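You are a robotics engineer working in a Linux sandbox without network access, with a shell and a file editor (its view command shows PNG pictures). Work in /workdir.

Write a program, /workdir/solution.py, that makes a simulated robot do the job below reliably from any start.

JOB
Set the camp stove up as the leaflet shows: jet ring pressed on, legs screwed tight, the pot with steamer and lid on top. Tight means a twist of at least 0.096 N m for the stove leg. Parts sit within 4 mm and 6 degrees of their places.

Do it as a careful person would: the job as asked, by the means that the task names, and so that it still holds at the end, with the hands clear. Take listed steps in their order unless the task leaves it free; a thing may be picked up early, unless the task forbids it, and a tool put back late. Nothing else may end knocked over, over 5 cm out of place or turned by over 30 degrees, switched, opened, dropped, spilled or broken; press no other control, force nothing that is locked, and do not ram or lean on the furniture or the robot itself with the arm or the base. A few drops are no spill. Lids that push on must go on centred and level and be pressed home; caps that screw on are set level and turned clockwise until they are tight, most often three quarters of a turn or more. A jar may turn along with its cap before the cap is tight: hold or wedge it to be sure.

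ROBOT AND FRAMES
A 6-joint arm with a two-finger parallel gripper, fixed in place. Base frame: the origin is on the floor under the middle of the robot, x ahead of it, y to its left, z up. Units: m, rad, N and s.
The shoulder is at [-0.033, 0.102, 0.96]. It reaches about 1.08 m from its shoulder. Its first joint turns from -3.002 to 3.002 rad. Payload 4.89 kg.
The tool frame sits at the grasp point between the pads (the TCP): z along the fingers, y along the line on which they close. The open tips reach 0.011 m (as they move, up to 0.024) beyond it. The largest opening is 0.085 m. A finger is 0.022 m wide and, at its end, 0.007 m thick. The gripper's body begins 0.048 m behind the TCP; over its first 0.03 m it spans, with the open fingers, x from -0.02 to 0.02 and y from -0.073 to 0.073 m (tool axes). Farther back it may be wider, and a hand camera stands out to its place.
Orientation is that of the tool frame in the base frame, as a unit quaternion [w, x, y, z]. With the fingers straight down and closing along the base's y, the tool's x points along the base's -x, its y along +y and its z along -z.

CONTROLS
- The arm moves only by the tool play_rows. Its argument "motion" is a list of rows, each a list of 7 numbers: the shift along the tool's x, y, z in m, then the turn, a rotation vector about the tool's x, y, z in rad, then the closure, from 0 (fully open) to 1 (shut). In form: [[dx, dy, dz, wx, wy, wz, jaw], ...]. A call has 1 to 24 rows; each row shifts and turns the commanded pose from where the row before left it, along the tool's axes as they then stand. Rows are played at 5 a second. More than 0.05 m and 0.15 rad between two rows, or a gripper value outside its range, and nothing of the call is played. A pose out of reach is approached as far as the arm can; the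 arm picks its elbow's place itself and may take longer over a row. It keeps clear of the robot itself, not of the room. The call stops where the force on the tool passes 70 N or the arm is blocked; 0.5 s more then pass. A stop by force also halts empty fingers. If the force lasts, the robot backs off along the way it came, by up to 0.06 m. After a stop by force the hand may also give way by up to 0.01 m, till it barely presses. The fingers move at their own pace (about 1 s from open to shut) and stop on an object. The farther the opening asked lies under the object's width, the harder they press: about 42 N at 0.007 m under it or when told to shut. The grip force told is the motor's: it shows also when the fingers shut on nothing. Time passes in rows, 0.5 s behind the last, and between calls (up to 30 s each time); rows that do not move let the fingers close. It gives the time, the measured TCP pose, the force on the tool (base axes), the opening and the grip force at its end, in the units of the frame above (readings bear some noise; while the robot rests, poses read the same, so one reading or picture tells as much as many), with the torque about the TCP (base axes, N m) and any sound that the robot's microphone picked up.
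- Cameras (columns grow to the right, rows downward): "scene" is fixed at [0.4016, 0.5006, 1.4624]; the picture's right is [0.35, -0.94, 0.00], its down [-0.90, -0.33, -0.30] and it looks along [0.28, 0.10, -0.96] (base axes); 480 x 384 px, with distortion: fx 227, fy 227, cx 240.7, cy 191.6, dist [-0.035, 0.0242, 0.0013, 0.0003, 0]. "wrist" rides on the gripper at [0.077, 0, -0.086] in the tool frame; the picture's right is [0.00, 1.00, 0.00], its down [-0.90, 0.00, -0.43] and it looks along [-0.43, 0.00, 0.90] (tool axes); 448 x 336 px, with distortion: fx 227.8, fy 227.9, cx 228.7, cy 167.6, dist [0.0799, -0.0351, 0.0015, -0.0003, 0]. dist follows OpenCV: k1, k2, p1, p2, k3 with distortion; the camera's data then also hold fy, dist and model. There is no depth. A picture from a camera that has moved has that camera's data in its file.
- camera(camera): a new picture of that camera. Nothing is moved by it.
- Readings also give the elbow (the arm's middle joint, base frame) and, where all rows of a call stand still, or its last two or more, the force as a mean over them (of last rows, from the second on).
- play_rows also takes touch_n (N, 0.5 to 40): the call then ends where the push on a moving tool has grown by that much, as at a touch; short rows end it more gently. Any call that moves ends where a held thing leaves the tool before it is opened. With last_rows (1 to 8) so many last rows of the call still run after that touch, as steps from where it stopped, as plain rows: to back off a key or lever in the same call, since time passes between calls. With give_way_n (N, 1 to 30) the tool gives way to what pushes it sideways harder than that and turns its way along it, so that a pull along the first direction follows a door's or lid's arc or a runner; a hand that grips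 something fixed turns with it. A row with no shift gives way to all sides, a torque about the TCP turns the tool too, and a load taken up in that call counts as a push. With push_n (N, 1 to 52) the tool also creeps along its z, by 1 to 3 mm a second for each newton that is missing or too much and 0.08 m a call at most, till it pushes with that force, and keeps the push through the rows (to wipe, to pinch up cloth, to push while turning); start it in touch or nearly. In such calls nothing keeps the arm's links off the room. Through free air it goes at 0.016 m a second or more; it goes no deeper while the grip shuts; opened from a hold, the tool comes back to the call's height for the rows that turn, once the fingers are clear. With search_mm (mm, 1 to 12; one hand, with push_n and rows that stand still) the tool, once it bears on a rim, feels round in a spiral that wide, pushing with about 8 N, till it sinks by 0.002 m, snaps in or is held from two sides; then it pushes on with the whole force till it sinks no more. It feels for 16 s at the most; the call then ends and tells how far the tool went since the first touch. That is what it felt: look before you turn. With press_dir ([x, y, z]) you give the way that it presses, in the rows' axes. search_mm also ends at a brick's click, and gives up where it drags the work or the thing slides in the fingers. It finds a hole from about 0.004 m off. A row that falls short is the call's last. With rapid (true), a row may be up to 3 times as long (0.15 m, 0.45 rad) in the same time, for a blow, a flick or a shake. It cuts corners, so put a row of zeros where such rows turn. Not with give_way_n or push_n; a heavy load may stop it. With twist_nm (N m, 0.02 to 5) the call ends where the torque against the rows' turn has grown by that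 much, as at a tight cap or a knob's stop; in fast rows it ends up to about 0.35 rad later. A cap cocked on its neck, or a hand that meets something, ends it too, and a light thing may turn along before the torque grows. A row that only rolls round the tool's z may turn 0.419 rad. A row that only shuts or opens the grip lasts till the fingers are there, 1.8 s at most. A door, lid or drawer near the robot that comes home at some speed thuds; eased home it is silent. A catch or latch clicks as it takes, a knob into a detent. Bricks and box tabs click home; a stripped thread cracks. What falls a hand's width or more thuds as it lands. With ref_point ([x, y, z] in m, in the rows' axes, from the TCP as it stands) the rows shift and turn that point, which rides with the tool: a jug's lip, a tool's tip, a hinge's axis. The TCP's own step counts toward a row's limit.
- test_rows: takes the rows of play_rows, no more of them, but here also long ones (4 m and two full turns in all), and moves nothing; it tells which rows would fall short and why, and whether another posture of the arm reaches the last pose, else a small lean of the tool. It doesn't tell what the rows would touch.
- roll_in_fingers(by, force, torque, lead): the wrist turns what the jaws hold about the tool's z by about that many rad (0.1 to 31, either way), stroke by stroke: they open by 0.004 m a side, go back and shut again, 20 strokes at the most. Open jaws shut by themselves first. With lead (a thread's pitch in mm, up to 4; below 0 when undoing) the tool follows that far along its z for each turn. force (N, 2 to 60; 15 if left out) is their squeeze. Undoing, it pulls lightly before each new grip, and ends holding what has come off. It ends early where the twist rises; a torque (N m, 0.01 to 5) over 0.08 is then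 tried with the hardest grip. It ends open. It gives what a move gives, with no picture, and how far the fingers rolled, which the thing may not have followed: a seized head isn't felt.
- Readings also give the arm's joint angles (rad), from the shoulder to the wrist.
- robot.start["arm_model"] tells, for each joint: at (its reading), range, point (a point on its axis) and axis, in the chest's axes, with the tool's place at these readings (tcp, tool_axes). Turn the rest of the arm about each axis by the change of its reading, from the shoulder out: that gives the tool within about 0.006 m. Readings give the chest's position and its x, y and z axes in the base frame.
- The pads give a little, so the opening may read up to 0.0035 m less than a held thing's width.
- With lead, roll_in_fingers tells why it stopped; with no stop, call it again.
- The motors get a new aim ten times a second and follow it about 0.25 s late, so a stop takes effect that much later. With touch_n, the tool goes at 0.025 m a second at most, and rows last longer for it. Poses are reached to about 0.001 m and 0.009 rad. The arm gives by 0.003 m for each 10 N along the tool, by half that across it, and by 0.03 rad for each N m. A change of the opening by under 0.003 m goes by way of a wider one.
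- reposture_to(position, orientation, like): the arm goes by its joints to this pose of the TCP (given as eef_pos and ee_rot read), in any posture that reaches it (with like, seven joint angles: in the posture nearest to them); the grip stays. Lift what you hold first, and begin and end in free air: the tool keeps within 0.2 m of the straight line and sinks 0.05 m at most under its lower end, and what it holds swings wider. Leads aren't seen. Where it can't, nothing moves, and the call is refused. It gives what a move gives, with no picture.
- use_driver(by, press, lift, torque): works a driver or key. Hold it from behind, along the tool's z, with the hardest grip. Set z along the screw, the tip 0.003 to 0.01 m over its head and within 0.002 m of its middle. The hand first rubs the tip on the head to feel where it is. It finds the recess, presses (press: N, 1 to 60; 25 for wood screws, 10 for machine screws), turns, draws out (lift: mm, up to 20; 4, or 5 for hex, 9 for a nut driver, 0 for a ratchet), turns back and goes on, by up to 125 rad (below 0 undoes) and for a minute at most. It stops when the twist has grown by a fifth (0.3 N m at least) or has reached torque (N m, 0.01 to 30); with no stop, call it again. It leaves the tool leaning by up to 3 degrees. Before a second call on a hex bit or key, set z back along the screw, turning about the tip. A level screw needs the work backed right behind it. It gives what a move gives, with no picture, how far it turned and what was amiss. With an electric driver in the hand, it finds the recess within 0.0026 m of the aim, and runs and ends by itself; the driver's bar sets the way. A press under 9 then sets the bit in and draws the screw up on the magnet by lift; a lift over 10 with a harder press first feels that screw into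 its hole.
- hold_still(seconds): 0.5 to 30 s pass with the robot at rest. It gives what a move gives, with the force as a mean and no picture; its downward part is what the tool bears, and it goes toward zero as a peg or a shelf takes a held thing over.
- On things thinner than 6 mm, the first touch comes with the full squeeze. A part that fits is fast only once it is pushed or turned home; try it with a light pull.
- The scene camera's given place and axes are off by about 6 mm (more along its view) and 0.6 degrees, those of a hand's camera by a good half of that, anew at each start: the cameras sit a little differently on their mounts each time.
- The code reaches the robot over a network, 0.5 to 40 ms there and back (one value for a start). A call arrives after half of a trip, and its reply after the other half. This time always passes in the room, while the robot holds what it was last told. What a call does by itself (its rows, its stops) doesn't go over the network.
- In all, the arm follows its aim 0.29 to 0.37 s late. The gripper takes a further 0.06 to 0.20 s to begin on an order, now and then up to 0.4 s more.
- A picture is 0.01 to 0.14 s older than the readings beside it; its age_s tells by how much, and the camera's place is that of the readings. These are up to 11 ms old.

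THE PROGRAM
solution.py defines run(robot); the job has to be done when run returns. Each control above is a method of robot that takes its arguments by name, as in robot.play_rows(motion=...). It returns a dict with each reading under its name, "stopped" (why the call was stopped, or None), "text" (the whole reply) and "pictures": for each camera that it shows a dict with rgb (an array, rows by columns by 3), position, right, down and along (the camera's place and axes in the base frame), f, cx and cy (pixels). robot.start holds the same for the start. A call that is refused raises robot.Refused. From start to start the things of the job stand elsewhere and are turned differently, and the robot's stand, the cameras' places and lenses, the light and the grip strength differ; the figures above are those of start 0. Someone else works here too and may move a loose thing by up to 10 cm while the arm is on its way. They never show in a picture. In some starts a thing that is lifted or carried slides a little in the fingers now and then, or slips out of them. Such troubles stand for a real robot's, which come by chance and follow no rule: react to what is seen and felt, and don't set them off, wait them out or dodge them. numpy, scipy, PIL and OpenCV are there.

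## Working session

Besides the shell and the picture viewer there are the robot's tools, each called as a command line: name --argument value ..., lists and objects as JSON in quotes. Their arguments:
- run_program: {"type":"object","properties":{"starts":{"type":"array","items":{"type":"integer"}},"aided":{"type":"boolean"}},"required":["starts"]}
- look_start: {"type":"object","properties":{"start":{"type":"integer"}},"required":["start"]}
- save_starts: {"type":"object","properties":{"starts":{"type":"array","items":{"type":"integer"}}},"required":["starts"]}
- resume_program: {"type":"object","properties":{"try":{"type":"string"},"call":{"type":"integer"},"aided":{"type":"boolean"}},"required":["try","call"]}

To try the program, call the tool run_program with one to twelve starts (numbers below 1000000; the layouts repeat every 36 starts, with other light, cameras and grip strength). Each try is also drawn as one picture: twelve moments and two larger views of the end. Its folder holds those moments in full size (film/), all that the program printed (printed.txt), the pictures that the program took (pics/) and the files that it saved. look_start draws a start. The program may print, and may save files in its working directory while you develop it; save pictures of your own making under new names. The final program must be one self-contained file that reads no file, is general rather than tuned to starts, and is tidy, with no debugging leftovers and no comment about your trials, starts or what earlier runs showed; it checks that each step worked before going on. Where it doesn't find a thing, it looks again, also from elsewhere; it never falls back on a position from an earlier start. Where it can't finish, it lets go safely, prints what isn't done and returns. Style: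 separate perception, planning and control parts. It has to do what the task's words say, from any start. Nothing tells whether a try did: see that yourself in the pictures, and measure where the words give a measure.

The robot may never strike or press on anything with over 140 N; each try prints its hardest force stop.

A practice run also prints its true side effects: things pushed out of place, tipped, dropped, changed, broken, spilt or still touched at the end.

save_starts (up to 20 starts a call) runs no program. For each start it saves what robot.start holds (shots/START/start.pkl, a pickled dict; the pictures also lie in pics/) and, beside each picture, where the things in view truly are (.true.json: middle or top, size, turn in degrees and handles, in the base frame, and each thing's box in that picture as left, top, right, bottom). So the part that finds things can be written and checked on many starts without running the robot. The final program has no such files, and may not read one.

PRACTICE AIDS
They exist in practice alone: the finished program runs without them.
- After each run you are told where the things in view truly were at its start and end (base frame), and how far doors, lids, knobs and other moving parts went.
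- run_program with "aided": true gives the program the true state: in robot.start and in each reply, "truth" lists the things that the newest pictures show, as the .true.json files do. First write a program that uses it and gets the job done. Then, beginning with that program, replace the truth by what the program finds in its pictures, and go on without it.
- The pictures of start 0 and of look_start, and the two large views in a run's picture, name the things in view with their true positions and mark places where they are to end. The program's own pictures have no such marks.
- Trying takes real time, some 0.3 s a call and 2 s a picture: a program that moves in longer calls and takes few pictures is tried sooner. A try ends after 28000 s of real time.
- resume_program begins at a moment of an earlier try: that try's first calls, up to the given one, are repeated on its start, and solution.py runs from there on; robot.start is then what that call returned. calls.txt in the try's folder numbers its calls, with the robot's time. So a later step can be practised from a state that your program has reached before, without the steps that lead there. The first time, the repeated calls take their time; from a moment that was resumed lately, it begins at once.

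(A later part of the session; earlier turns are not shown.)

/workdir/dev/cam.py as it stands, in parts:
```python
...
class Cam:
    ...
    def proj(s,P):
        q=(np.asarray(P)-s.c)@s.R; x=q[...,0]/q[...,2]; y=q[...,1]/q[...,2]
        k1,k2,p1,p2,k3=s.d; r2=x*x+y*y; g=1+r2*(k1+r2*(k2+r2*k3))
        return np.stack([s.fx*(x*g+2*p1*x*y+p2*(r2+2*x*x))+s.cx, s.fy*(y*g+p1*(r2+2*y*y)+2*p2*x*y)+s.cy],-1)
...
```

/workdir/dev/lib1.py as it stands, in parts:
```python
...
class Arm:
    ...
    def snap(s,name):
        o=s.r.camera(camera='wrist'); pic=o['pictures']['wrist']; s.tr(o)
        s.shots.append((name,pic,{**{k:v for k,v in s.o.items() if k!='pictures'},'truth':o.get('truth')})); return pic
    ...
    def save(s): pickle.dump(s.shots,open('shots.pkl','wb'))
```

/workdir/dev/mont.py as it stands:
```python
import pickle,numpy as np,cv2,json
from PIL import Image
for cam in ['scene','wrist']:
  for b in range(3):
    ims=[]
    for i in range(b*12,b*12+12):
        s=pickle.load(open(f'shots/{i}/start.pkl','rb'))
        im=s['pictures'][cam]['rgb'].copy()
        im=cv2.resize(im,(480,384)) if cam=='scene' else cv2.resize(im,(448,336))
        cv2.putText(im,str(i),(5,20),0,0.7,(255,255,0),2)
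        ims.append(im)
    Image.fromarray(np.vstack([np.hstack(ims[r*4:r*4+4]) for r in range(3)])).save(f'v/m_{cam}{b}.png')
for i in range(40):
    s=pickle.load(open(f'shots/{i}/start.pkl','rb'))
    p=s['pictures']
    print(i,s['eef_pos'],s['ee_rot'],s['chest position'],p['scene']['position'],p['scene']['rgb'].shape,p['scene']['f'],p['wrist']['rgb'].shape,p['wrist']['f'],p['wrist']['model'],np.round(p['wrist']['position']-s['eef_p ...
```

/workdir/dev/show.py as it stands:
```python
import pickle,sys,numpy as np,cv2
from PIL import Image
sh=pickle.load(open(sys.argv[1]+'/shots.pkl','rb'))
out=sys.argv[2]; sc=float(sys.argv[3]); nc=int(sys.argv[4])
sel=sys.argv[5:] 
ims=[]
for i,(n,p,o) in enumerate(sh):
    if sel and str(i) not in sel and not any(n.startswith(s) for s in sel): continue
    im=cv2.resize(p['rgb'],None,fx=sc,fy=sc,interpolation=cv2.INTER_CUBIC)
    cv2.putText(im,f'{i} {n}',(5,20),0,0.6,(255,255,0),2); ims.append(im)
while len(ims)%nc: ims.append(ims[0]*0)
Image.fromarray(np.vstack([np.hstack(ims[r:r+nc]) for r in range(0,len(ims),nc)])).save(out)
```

View /workdir/start0/pics/000_scene.png

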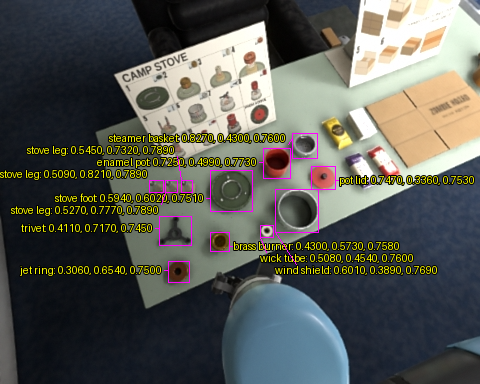

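View /workdir/start0/pics/000_wrist.png

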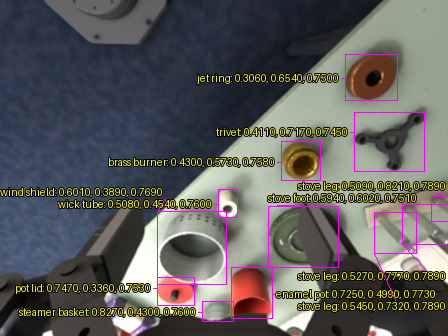

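```bash
cd /workdir; python3 - <<'E'
import pickle,json
for r in ['005','007','013']:
    sh=pickle.load(open(f'runs/{r}_start9/shots.pkl','rb'))
    print(r,[(i,n) for i,(n,p,o) in enumerate(sh)])
for t in json.load(open('shots/0/pics/000_scene.true.json'))['things']: print(t)
E
python3 dev/show.py runs/005_start9 v/a.png 1 4; python3 dev/mont.py > v/mont.txt; head -40 v/mont.txt | cut -c1-220
```

```text
005 [(0, 'wick tube0'), (1, 'wick tube1'), (2, 'wick tube2'), (3, 'jet ring0'), (4, 'jet ring1'), (5, 'jet ring2'), (6, 'trivet0'), (7, 'trivet1'), (8, 'trivet2'), (9, 'brass burner0'), (10, 'brass burner1'), (11, 'brass burner2'), (12, 'stove foot0'), (13, 'stove foot1'), (14, 'stove foot2'), (15, 'wind shield0'), (16, 'wind shield1'), (17, 'wind shield2'), (18, 'pot lid0'), (19, 'pot lid1'), (20, 'pot lid2'), (21, 'enamel pot0'), (22, 'enamel pot1'), (23, 'enamel pot2'), (24, 'steamer basket0'), (25, 'steamer basket1'), (26, 'steamer basket2'), (27, 'leg holder1'), (28, 'leg holder2')]
007 [(0, 'pre brass burner'), (1, 'held brass burner'), (2, 'over brass burner'), (3, 'set brass burner'), (4, 'done brass burner'), (5, 'pre wick tube'), (6, 'held wick tube'), (7, 'over wick tube'), (8, 'set wick tube'), (9, 'done wick tube'), (10, 'pre jet ring'), (11, 'held jet ring'), (12, 'over jet ring'), (13, 'set jet ring'), (14, 'pressed'), (15, 'done jet ring'), (16, 'pre stove leg'), (17, 'held stove leg'), (18, 'over stove leg'), (19, 'set stove leg')]
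013 [(0, 'look brass burner'), (1, 'pre brass burner'), (2, 'held brass burner'), (3, 'over brass burner'), (4, 'set brass burner'), (5, 'done brass burner'), (6, 'look wick tube'), (7, 'pre wick tube'), (8, 'held wick tube'), (9, 'over wick tube'), (10, 'set wick tube'), (11, 'search wick tube'), (12, 'done wick tube'), (13, 'look jet ring'), (14, 'pre jet ring'), (15, 'held jet ring'), (16, 'over jet ring'), (17, 'set jet ring'), (18, 'done jet ring'), (19, 'l'), (20, 'look stove leg'), (21, 'pre stove leg'), (22, 'held stove leg'), (23, 'over stove leg'), (24, 'set stove leg'), (25, 'roll'), (26, 'done leg'), (27, 'l'), (28, 'look stove leg'), (29, 'pre stove leg'), (30, 'held stove leg'), (31, 'over stove leg'), (32, 'set stove leg'), (33, 'roll'), (34, 'done leg'), (35, 'l'), (36, 'look stove leg'), (37, 'pre stove leg'), (38, 'held stove leg'), (39, 'over stove leg'), (40, 'set stove leg'), (41, 'roll'), (42, 'done leg'), (43, 'look wind shield'), (44, 'pre wind shield'), (45, 'held wind shield'), (46, 'over wind shield'), (47, 'set wind shield'), (48, 'search wind shield'), (49, 'done wind shield'), (50, 'look trivet'), (51, 'pre trivet'), (52, 'held trivet'), (53, 'over trivet'), (54, 'set trivet'), (55, 'search trivet'), (56, 'done trivet'), (57, 'look enamel pot'), (58, 'pre enamel pot'), (59, 'held enamel pot'), (60, 'over enamel pot'), (61, 'set enamel pot'), (62, 'done enamel pot'), (63, 'look steamer basket'), (64, 'pre steamer basket'), (65, 'held steamer basket'), (66, 'over steamer basket'), (67, 'set steamer basket'), (68, 'done steamer basket'), (69, 'look pot lid'), (70, 'pre pot lid'), (71, 'held pot lid'), (72, 'over pot lid'), (73, 'set pot lid'), (74, 'done pot lid')]
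{'name': 'stove foot', 'centre': [0.594, 0.602, 0.751], 'size': [0.136, 0.136, 0.023], 'yaw': -53.0, 'tilt': 0, 'foot_top_z': [0.74, 0.763], 'box': [210, 170, 252, 211]}
{'name': 'brass burner', 'centre': [0.43, 0.573, 0.758], 'size': [0.056, 0.056, 0.036], 'yaw': 69.0, 'tilt': 0, 'foot_top_z': [0.74, 0.776], 'box': [210, 232, 229, 251]}
{'name': 'wick tube', 'centre': [0.508, 0.454, 0.76], 'size': [0.033, 0.031, 0.04], 'yaw': 3.0, 'tilt': 0, 'foot_top_z': [0.74, 0.78], 'box': [260, 225, 273, 237]}
{'name': 'wind shield', 'centre': [0.601, 0.389, 0.769], 'size': [0.12, 0.12, 0.058], 'yaw': -47.0, 'tilt': 0, 'foot_top_z': [0.74, 0.798], 'box': [275, 189, 318, 232]}
{'name': 'trivet', 'centre': [0.411, 0.717, 0.745], 'size': [0.095, 0.085, 0.01], 'yaw': -66.0, 'tilt': 0, 'foot_top_z': [0.74, 0.75], 'box': [159, 216, 191, 245]}
{'name': 'enamel pot', 'centre': [0.725, 0.499, 0.773], 'size': [0.079, 0.079, 0.066], 'yaw': -80.0, 'tilt': 0, 'foot_top_z': [0.74, 0.806], 'box': [263, 148, 290, 178]}
{'name': 'steamer basket', 'centre': [0.827, 0.43, 0.76], 'size': [0.079, 0.079, 0.04], 'yaw': -150.0, 'tilt': 0, 'foot_top_z': [0.74, 0.78], 'box': [292, 133, 317, 158]}
{'name': 'pot lid', 'centre': [0.747, 0.336, 0.753], 'size': [0.081, 0.081, 0.027], 'yaw': 110.0, 'tilt': 0, 'foot_top_z': [0.74, 0.767], 'box': [311, 166, 335, 189]}
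{'name': 'jet ring', 'centre': [0.306, 0.654, 0.75], 'size': [0.057, 0.057, 0.02], 'yaw': -60.0, 'tilt': 0, 'foot_top_z': [0.74, 0.76], 'box': [168, 261, 189, 282]}
{'name': 'stove leg', 'centre': [0.509, 0.821, 0.789], 'size': [0.016, 0.016, 0.088], 'yaw': -68.0, 'tilt': 0, 'foot_top_z': [0.745, 0.833], 'box': [149, 180, 163, 192]}
{'name': 'stove leg', 'centre': [0.527, 0.777, 0.789], 'size': [0.016, 0.016, 0.088], 'yaw': -68.0, 'tilt': 0, 'foot_top_z': [0.745, 0.833], 'box': [165, 180, 177, 192]}
{'name': 'stove leg', 'centre': [0.545, 0.732, 0.789], 'size': [0.016, 0.016, 0.088], 'yaw': -68.0, 'tilt': 0, 'foot_top_z': [0.745, 0.833], 'box': [181, 180, 192, 192]}
0 [0.357, 0.4512, 1.0091] [0.0, -0.001, 1.0, 0.0] [0.0001, 0.0001, 0.9599] [0.4016 0.5006 1.4624] (384, 480, 3) 227.0 (336, 448, 3) 227.8 radial [-0.076  0.     0.086] [ 4.300e-01  4.000e-04 -9.029e-01]
1 [0.0968, 0.5824, 1.0394] [0.0, 0.0, 1.0, 0.0] [0.0001, 0.0001, 0.96] [ 0.0529 -0.4961  1.4648] (384, 480, 3) 185.1 (336, 448, 3) 227.8 radial [-0.078  0.     0.085] [ 0.4302 -0.     -0.9027]
2 [0.5521, 0.095, 1.0215] [0.0, -0.001, 1.0, 0.0] [-0.0002, 0.0, 0.9601] [0.2224 0.4977 1.4631] (384, 480, 3) 200.8 (336, 448, 3) 227.8 radial [-0.077  0.     0.086] [ 4.320e-01 -3.000e-04 -9.019e-01]
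3 [0.2285, 0.3868, 1.0837] [0.0, 0.0, 1.0, 0.0] [-0.0001, -0.0, 0.96] [ 0.3983 -0.6447  1.4661] (384, 480, 3) 198.9 (336, 448, 3) 227.8 radial [-0.076  0.     0.086] [ 4.305e-01 -4.000e-04 -9.027e-01]
4 [0.4725, -0.1102, 0.9932] [0.0, 0.0, 1.0, 0.0] [0.0001, -0.0001, 0.96] [0.4016 0.4981 1.3027] (384, 480, 3) 161.1 (336, 448, 3) 227.8 radial [-0.076 -0.     0.086] [ 0.4301 -0.001  -0.9028]
5 [0.3364, 0.4539, 1.0224] [0.0, -0.001, 1.0, 0.0] [-0.0, 0.0001, 0.9603] [ 0.0511 -0.6449  1.3053] (384, 480, 3) 248.1 (336, 448, 3) 227.8 radial [-0.077  0.     0.086] [ 0.4295  0.0019 -0.903 ]
6 [0.5593, 0.1785, 1.027] [0.0, 0.0, 1.0, 0.0] [-0.0, 0.0, 0.96] [0.0556 0.4992 1.3026] (384, 480, 3) 199.0 (336, 448, 3) 227.8 radial [-0.077  0.     0.086] [ 0.4307  0.001  -0.9025]
7 [0.4494, -0.007, 0.9832] [0.0, -0.001, 1.0, 0.0] [-0.0001, 0.0001, 0.9601] [0.223  0.4989 1.463 ] (384, 480, 3) 188.9 (336, 448, 3) 227.8 radial [-0.077  0.     0.086] [ 4.297e-01  5.000e-04 -9.029e-01]
8 [0.5923, 0.1352, 1.0112] [0.0, -0.001, 1.0, 0.0] [0.0002, -0.0001, 0.9602] [0.2228 0.4989 1.3039] (384, 480, 3) 164.9 (336, 448, 3) 227.8 radial [-0.077  0.     0.086] [ 4.295e-01 -9.000e-04 -9.030e-01]
9 [0.3372, 0.538, 0.9791] [0.0, 0.0, 1.0, 0.0] [-0.0001, -0.0001, 0.96] [ 0.0536 -0.4963  1.4662] (384, 480, 3) 225.4 (336, 448, 3) 227.8 radial [-0.077 -0.     0.086] [ 4.308e-01 -8.000e-04 -9.025e-01]
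10 [0.3588, 0.4981, 1.0827] [0.0, 0.0, 1.0, 0.0] [-0.0001, 0.0001, 0.9601] [ 0.2199 -0.4954  1.4653] (384, 480, 3) 186.4 (336, 448, 3) 227.8 radial [-0.077  0.     0.086] [ 0.43    0.     -0.9029]
11 [0.3806, 0.2791, 1.0541] [-0.001, -0.001, 1.0, 0.0] [-0.0001, -0.0001, 0.9599] [0.2227 0.4988 1.3039] (384, 480, 3) 201.9 (336, 448, 3) 227.8 radial [-0.077 -0.     0.086] [ 4.278e-01  2.000e-04 -9.038e-01]
12 [0.1308, 0.5111, 1.0139] [0.0, 0.0, 1.0, 0.0] [0.0, 0.0001, 0.96] [0.399  0.6489 1.4634] (384, 480, 3) 224.0 (336, 448, 3) 227.8 radial [-0.078  0.     0.085] [ 0.4304 -0.0014 -0.9027]
13 [0.5052, -0.058, 1.0253] [0.0, 0.0, 1.0, 0.0] [-0.0, 0.0001, 0.96] [0.2222 0.6476 1.4641] (384, 480, 3) 208.4 (336, 448, 3) 227.8 radial [-0.077  0.     0.086] [ 4.313e-01 -3.000e-04 -9.023e-01]
14 [0.5983, 0.0082, 1.0049] [0.0, 0.0, 1.0, 0.0] [-0.0, 0.0001, 0.9601] [0.0533 0.6479 1.4647] (384, 480, 3) 218.5 (336, 448, 3) 227.8 radial [-0.077  0.     0.086] [ 4.306e-01  3.000e-04 -9.026e-01]
15 [0.5516, 0.0983, 0.9844] [0.0, -0.001, 1.0, 0.0] [0.0, -0.0, 0.9601] [0.4002 0.4988 1.4633] (384, 480, 3) 187.8 (336, 448, 3) 227.8 radial [-0.077  0.     0.086] [ 4.306e-01 -7.000e-04 -9.026e-01]
16 [0.1739, 0.5327, 1.084] [0.0, 0.0, 1.0, 0.0] [0.0001, -0.0001, 0.9601] [ 0.051  -0.6446  1.306 ] (384, 480, 3) 201.6 (336, 448, 3) 227.8 radial [-0.075 -0.     0.083] [ 0.4309 -0.     -0.9024]
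17 [0.321, 0.5369, 1.0655] [0.0, -0.001, 1.0, 0.0] [0.0, -0.0, 0.96] [ 0.0529 -0.4959  1.4659] (384, 480, 3) 250.8 (336, 448, 3) 227.8 radial [-0.077  0.     0.086] [ 0.4301 -0.0013 -0.9028]
18 [0.1278, 0.4838, 1.0527] [0.0, 0.0, 1.0, 0.0] [-0.0, -0.0001, 0.9601] [0.0531 0.6491 1.3042] (384, 480, 3) 212.1 (336, 448, 3) 227.8 radial [-0.077  0.     0.086] [ 0.4295  0.002  -0.9031]
19 [0.2863, 0.4231, 1.0018] [0.0, 0.0, 1.0, 0.0] [-0.0001, -0.0, 0.96] [0.4001 0.498  1.3024] (384, 480, 3) 202.0 (336, 448, 3) 227.8 radial [-0.076 -0.     0.086] [ 0.4296 -0.0017 -0.903 ]
20 [0.162, 0.5452, 1.0494] [0.0, 0.0, 1.0, 0.0] [0.0001, 0.0001, 0.9597] [ 0.0542 -0.646   1.4672] (384, 480, 3) 190.7 (336, 448, 3) 227.8 radial [-0.077  0.     0.086] [ 0.4309  0.0013 -0.9024]
21 [0.4386, 0.3001, 1.0102] [-0.001, -0.001, 1.0, 0.0] [0.0, 0.0001, 0.96] [0.2225 0.6477 1.3042] (384, 480, 3) 190.5 (336, 448, 3) 227.8 radial [-0.076 -0.     0.086] [ 0.4289  0.0018 -0.9034]
22 [0.4653, 0.3201, 1.0305] [0.0, 0.0, 1.0, 0.0] [0.0001, -0.0, 0.9599] [0.4017 0.6491 1.4624] (384, 480, 3) 234.1 (336, 448, 3) 227.8 radial [-0.077  0.001  0.086] [ 0.431  -0.0011 -0.9024]
23 [0.3815, 0.2805, 1.0513] [0.0, 0.0, 1.0, 0.0] [0.0001, 0.0001, 0.9597] [0.2209 0.6481 1.4636] (384, 480, 3) 205.2 (336, 448, 3) 227.8 radial [-0.077 -0.     0.086] [ 4.295e-01 -6.000e-04 -9.030e-01]
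24 [0.3906, 0.1921, 1.0493] [0.0, 0.0, 1.0, 0.0] [0.0, -0.0, 0.9599] [ 0.0507 -0.6442  1.467 ] (384, 480, 3) 187.3 (336, 448, 3) 227.8 radial [-0.077  0.     0.086] [ 4.295e-01 -3.000e-04 -9.030e-01]
25 [0.5531, 0.0901, 1.0097] [0.0, -0.001, 1.0, 0.0] [-0.0001, 0.0001, 0.9602] [0.2233 0.6477 1.3037] (384, 480, 3) 218.3 (336, 448, 3) 227.8 radial [-0.077 -0.     0.086] [ 0.4318  0.0015 -0.902 ]
26 [0.5427, 0.1399, 1.0107] [0.0, 0.0, 1.0, 0.0] [0.0001, -0.0, 0.9601] [0.053  0.4992 1.463 ] (384, 480, 3) 249.0 (336, 448, 3) 227.8 radial [-0.077 -0.     0.086] [ 4.305e-01 -6.000e-04 -9.026e-01]
27 [0.5556, 0.1714, 1.0334] [0.0, 0.0, 1.0, 0.0] [-0.0001, 0.0001, 0.9599] [0.0539 0.6485 1.305 ] (384, 480, 3) 184.3 (336, 448, 3) 227.8 radial [-0.076  0.     0.086] [ 0.4297 -0.     -0.9029]
28 [0.5636, -0.0523, 1.061] [0.0, 0.0, 1.0, 0.0] [0.0001, -0.0001, 0.9601] [0.0539 0.4974 1.3056] (384, 480, 3) 173.5 (336, 448, 3) 227.8 radial [-0.077  0.     0.085] [ 4.307e-01  7.000e-04 -9.025e-01]
29 [0.5096, 0.2334, 0.9973] [0.0, 0.0, 1.0, 0.0] [0.0, 0.0, 0.9601] [0.0537 0.6503 1.4635] (384, 480, 3) 228.8 (336, 448, 3) 227.8 radial [-0.077  0.     0.086] [ 0.4291 -0.0011 -0.9032]
30 [0.5905, 0.0155, 1.0607] [0.0, 0.0, 1.0, 0.0] [0.0001, -0.0001, 0.9599] [0.2231 0.6479 1.3045] (384, 480, 3) 169.6 (336, 448, 3) 227.8 radial [-0.077  0.     0.086] [ 4.296e-01 -1.000e-04 -9.030e-01]
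31 [0.4314, 0.3942, 1.0316] [0.0, 0.0, 1.0, 0.0] [0.0, 0.0, 0.9598] [0.223  0.6489 1.3041] (384, 480, 3) 199.8 (336, 448, 3) 227.8 radial [-0.077  0.     0.086] [ 4.301e-01  2.000e-04 -9.028e-01]
32 [0.2896, 0.5744, 1.0693] [0.0, 0.0, 1.0, 0.0] [-0.0002, 0.0, 0.9599] [ 0.2229 -0.6452  1.4673] (384, 480, 3) 188.4 (336, 448, 3) 227.8 radial [-0.077 -0.     0.086] [ 4.312e-01  2.000e-04 -9.023e-01]
33 [0.1507, 0.5436, 0.9966] [0.0, 0.0, 1.0, 0.0] [-0.0001, 0.0, 0.9599] [ 0.0529 -0.4971  1.4638] (384, 480, 3) 232.5 (336, 448, 3) 227.8 radial [-0.077  0.     0.086] [ 0.4302  0.0013 -0.9027]
34 [0.1587, 0.5579, 1.0075] [0.0, 0.0, 1.0, 0.0] [0.0001, -0.0, 0.96] [0.3986 0.6495 1.4623] (384, 480, 3) 184.3 (336, 448, 3) 227.8 radial [-0.077  0.     0.086] [ 0.4282 -0.0018 -0.9037]
35 [0.4887, 0.3784, 1.0592] [0.0, 0.0, 1.0, 0.0] [-0.0001, 0.0003, 0.96] [0.0526 0.4979 1.4642] (384, 480, 3) 189.8 (336, 448, 3) 227.8 radial [-0.077 -0.     0.086] [ 0.4305 -0.0013 -0.9026]
36 [0.5593, -0.0317, 1.0789] [0.0, 0.0, 1.0, 0.0] [-0.0001, -0.0, 0.9599] [0.054  0.6482 1.3042] (384, 480, 3) 218.4 (336, 448, 3) 227.8 radial [-0.077  0.     0.086] [ 4.302e-01  8.000e-04 -9.027e-01]
37 [0.3314, 0.2922, 0.9825] [0.0, 0.0, 1.0, 0.0] [0.0001, -0.0001, 0.96] [ 0.4035 -0.6459  1.4657] (384, 480, 3) 181.0 (336, 448, 3) 227.8 radial [-0.077 -0.     0.086] [ 4.310e-01  9.000e-04 -9.024e-01]
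38 [0.2602, 0.4119, 0.9983] [0.0, -0.001, 1.0, 0.0] [0.0001, -0.0002, 0.96] [ 0.0511 -0.4954  1.4646] (384, 480, 3) 236.4 (336, 448, 3) 227.8 radial [-0.077  0.     0.085] [ 0.4311  0.0011 -0.9022]
39 [0.5896, 0.0592, 1.0569] [0.0, 0.0, 1.0, 0.0] [0.0001, 0.0, 0.9599] [0.223  0.4984 1.4632] (384, 480, 3) 161.1 (336, 448, 3) 227.8 radial [-0.077  0.     0.086] [ 0.4303  0.0017 -0.9027]
```

View /workdir/v/a.png

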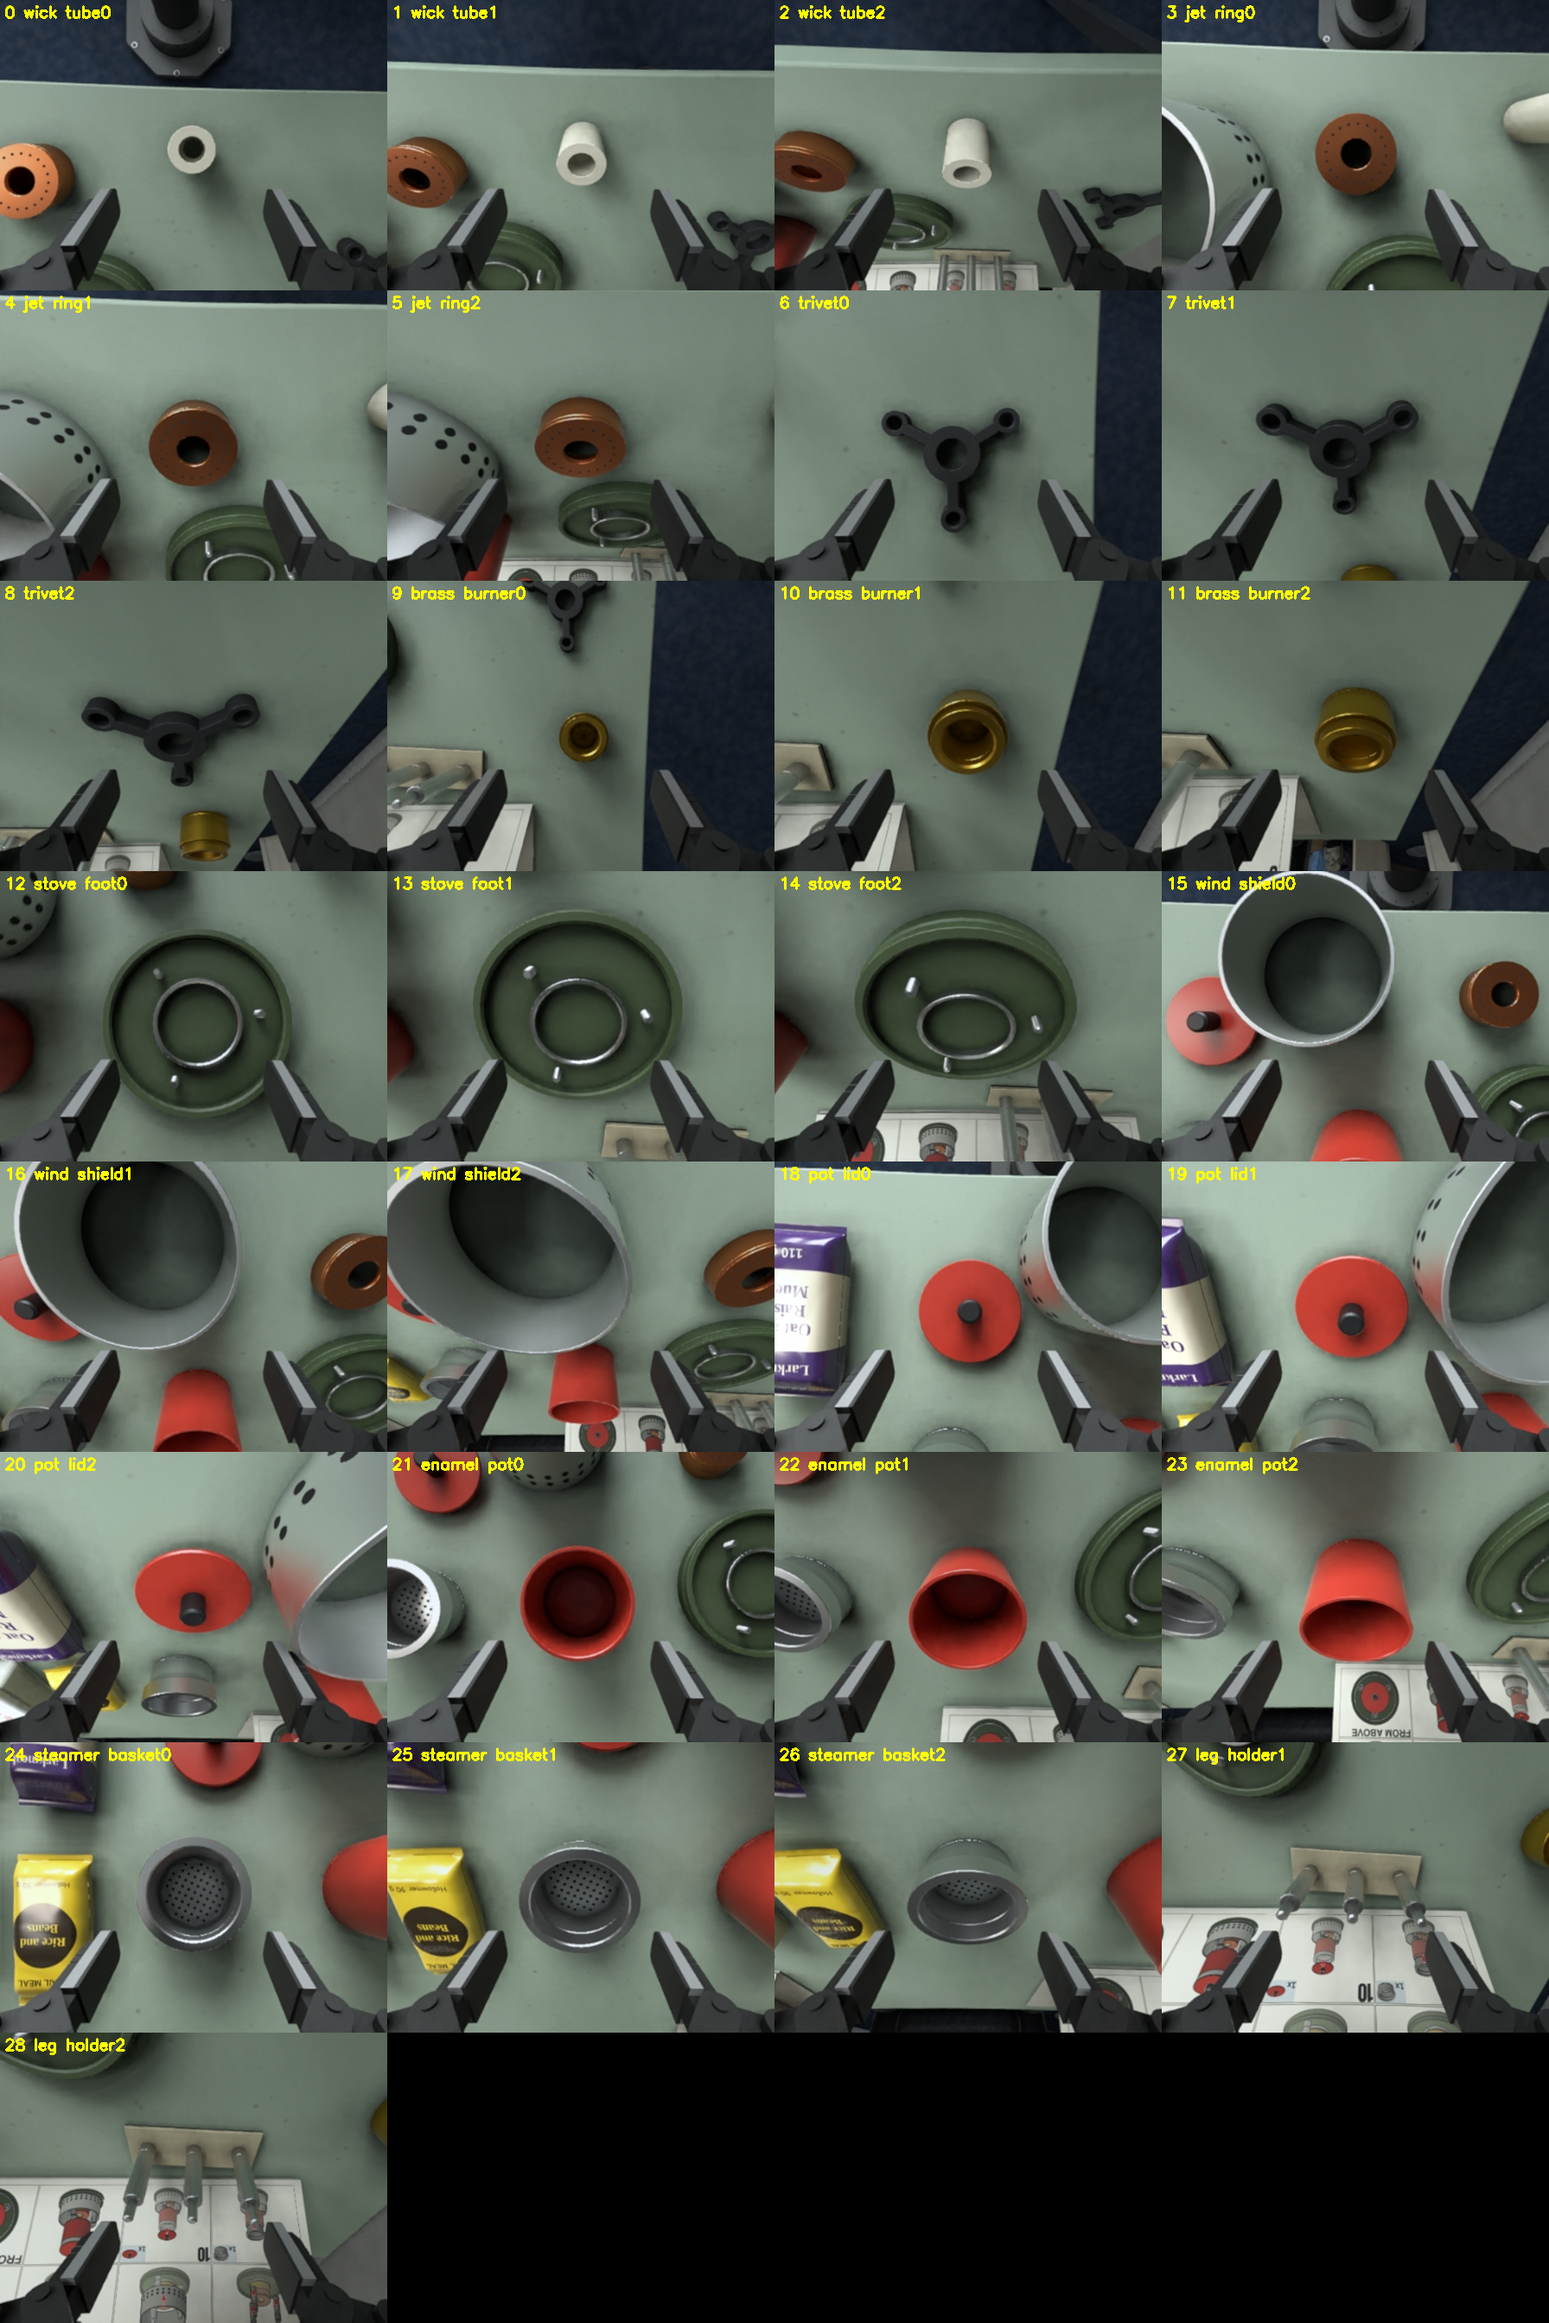

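```bash
cd /workdir; cat > dev/lay.py <<'E'
import json,numpy as np
from collections import defaultdict
def layout(i):
    t=json.load(open(f'shots/{i}/pics/000_scene.true.json'))['things']+json.load(open(f'shots/{i}/pics/000_wrist.true.json'))['things']
    D=defaultdict(list)
    for a in t:
        if not any(b['centre']==a['centre'] for b in D[a['name']]): D[a['name']].append(a)
    return D
if __name__=='__main__':
    S=defaultdict(set)
    for i in range(40):
        D=layout(i)
        for n in D:
            for a in D[n]: S[n].add(tuple(a['size']))
        d=lambda c: round(float(np.hypot(c[0]-.06,c[1])),3)
        f=D['stove foot'][0] if D['stove foot'] else None
        st=[d(np.array(f['centre'][:2])+.046*np.array([np.cos(t),np.sin(t)])) for t in np.radians(f['yaw']+90+120*np.arange(3))] if f else None
        print(i,'foot',f and d(f['centre']),st,'legs',[d(a['centre']) for a in D['stove leg']],'far',[(n[:6],d(a['centre'])) for n in D for a in D[n] if d(a['centre'])>.9 and n not in('stove leg','leaflet')],[(a['centre'],a['yaw']) for a in D['leaflet']], 12-sum(len(D[n]) for n in D if n not in('leaflet','leg holder')))
    for n in S: print(n,S[n])
E
python3 dev/lay.py | cut -c1-250
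```

```text
0 foot 0.805 [0.85, 0.791, 0.775] legs [0.936, 0.907, 0.878] far [] [] 0
1 foot 0.696 [0.742, 0.671, 0.677] legs [0.749, 0.749, 0.752] far [] [] 0
2 foot 0.777 [0.819, 0.741, 0.773] legs [0.767, 0.756, 0.747] far [] [] -1
3 foot 0.768 [0.814, 0.747, 0.744] legs [0.928, 0.909, 0.893] far [] [] 0
4 foot 0.753 [0.799, 0.729, 0.734] legs [0.781, 0.78, 0.781] far [] [] 0
5 foot 0.675 [0.72, 0.648, 0.658] legs [0.702, 0.687, 0.674] far [] [] 0
6 foot 0.68 [0.679, 0.722, 0.642] legs [0.808, 0.787, 0.767] far [] [] -4
7 foot 0.759 [0.805, 0.735, 0.741] legs [0.894, 0.883, 0.875] far [] [] 0
8 foot 0.598 [0.601, 0.558, 0.637] legs [0.788, 0.766, 0.746] far [] [] -4
9 foot 0.642 [0.639, 0.605, 0.684] legs [0.803, 0.792, 0.783] far [] [([0.667, 0.696, 0.873], -44.0)] 0
10 foot 0.781 [0.767, 0.826, 0.751] legs [0.788, 0.771, 0.757] far [] [] 0
11 foot 0.795 [0.799, 0.754, 0.833] legs [0.745, 0.737, 0.731] far [('steame', 0.903)] [] 0
12 foot 0.849 [0.886, 0.807, 0.855] legs [0.907, 0.889, 0.875] far [('enamel', 0.999)] [] 0
13 foot 0.875 [0.831, 0.886, 0.909] legs [0.804, 0.784, 0.768] far [('steame', 0.975)] [] 0
14 foot 0.659 [0.656, 0.622, 0.701] legs [0.845, 0.836, 0.829] far [('steame', 0.94), ('jet ri', 0.988)] [] -2
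15 foot 0.892 [0.937, 0.873, 0.866] legs [0.897, 0.893, 0.893] far [('enamel', 0.918), ('steame', 0.98)] [] -2
16 foot 0.833 [0.878, 0.802, 0.822] legs [0.852, 0.841, 0.833] far [('steame', 0.925)] [] 1
17 foot 0.822 [0.813, 0.789, 0.866] legs [0.832, 0.824, 0.82] far [('trivet', 0.907), ('steame', 0.931)] [] 0
18 foot 0.808 [0.767, 0.847, 0.813] legs [0.791, 0.783, 0.777] far [('jet ri', 0.923)] [] 0
19 foot 0.665 [0.71, 0.637, 0.65] legs [0.781, 0.767, 0.757] far [] [] 0
20 foot 0.715 [0.761, 0.687, 0.7] legs [0.782, 0.762, 0.745] far [] [] 0
21 foot 0.839 [0.838, 0.88, 0.8] legs [0.881, 0.885, 0.892] far [('brass ', 0.996), ('steame', 0.954)] [] 0
22 foot 0.858 [0.904, 0.838, 0.834] legs [0.829, 0.839, 0.851] far [('trivet', 0.975), ('enamel', 0.906), ('jet ri', 0.987)] [] 0
23 foot 0.774 [0.763, 0.819, 0.744] legs [0.87, 0.857, 0.846] far [] [] 0
24 foot 0.784 [0.829, 0.772, 0.753] legs [0.875, 0.864] far [] [] 1
25 foot 0.859 [0.904, 0.842, 0.832] legs [0.847, 0.837, 0.828] far [('trivet', 0.993), ('steame', 0.994)] [] -1
26 foot 0.716 [0.762, 0.698, 0.69] legs [0.798, 0.785, 0.773] far [] [] -3
27 foot 0.586 [0.579, 0.63, 0.552] legs [0.841, 0.831, 0.823] far [] [] -1
28 foot 0.801 [0.792, 0.768, 0.845] legs [0.891, 0.889, 0.889] far [('steame', 0.962)] [] 0
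29 foot 0.708 [0.753, 0.679, 0.694] legs [0.778, 0.774, 0.774] far [('jet ri', 0.94)] [] 0
30 foot 0.61 [0.606, 0.574, 0.652] legs [0.761, 0.757, 0.757] far [] [] -2
31 foot 0.822 [0.831, 0.778, 0.857] legs [0.889, 0.88, 0.873] far [('enamel', 0.926), ('steame', 0.938)] [] 0
32 foot 0.621 [0.667, 0.597, 0.601] legs [0.746, 0.756, 0.768] far [] [] 0
33 foot 0.735 [0.781, 0.72, 0.708] legs [0.865, 0.844, 0.825] far [] [] 0
34 foot 0.74 [0.785, 0.728, 0.709] legs [0.877, 0.841, 0.809] far [('jet ri', 0.966)] [] 0
35 foot 0.682 [0.637, 0.7, 0.712] legs [0.819, 0.817, 0.819] far [] [] 0
36 foot 0.805 [0.85, 0.791, 0.775] legs [0.936, 0.907, 0.878] far [] [] 0
37 foot 0.696 [0.742, 0.671, 0.677] legs [0.749, 0.749, 0.752] far [] [] 0
38 foot 0.777 [0.819, 0.741, 0.773] legs [0.767, 0.756, 0.747] far [] [] 0
39 foot 0.768 [0.814, 0.747, 0.744] legs [0.928, 0.909, 0.893] far [] [] -2
stove foot {(0.136, 0.136, 0.023)}
brass burner {(0.056, 0.056, 0.036)}
wick tube {(0.033, 0.031, 0.04)}
wind shield {(0.12, 0.12, 0.058)}
trivet {(0.095, 0.085, 0.01)}
enamel pot {(0.079, 0.079, 0.066)}
steamer basket {(0.079, 0.079, 0.04)}
pot lid {(0.081, 0.081, 0.027)}
jet ring {(0.057, 0.057, 0.02)}
stove leg {(0.016, 0.016, 0.088)}
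breakfast muesli pack {(0.056, 0.125, 0.032)}
leg holder {(0.136, 0.048, 0.016)}
snack peanut pack {(0.054, 0.12, 0.024)}
trail meal pack {(0.054, 0.118, 0.026)}
mini lunch box {(0.056, 0.106, 0.039)}
leaflet {(0.42, 0.193, 0.265)}
```

```bash
cd /workdir; python3 - <<'E'
import sys; sys.path.insert(0,'dev')
from cam import *
from PIL import Image
ims=[]
for i in range(36):
    s=pickle.load(open(f'shots/{i}/start.pkl','rb'))
    c=Cam(s['pictures']['scene'])
    res=.0045;n=230
    g=(np.arange(n)-n/2+.5)*res; U,V=np.meshgrid(g,-g)
    a=np.radians(45); X=.06+(V+.8)*np.cos(a)+U*np.sin(a); Y=(V+.8)*np.sin(a)-U*np.cos(a)
    uv=c.proj(np.stack([X,Y,X*0+.75],-1)).astype(np.float32)
    im=cv2.remap(c.rgb,uv[...,0],uv[...,1],cv2.INTER_CUBIC)[10:200]
    cv2.putText(im,str(i),(5,20),0,0.6,(255,255,0),2); ims.append(im)
Image.fromarray(np.vstack([np.hstack(ims[r*6:r*6+6]) for r in range(6)])).save('v/a.png')
E
```

```text
(no output)
```

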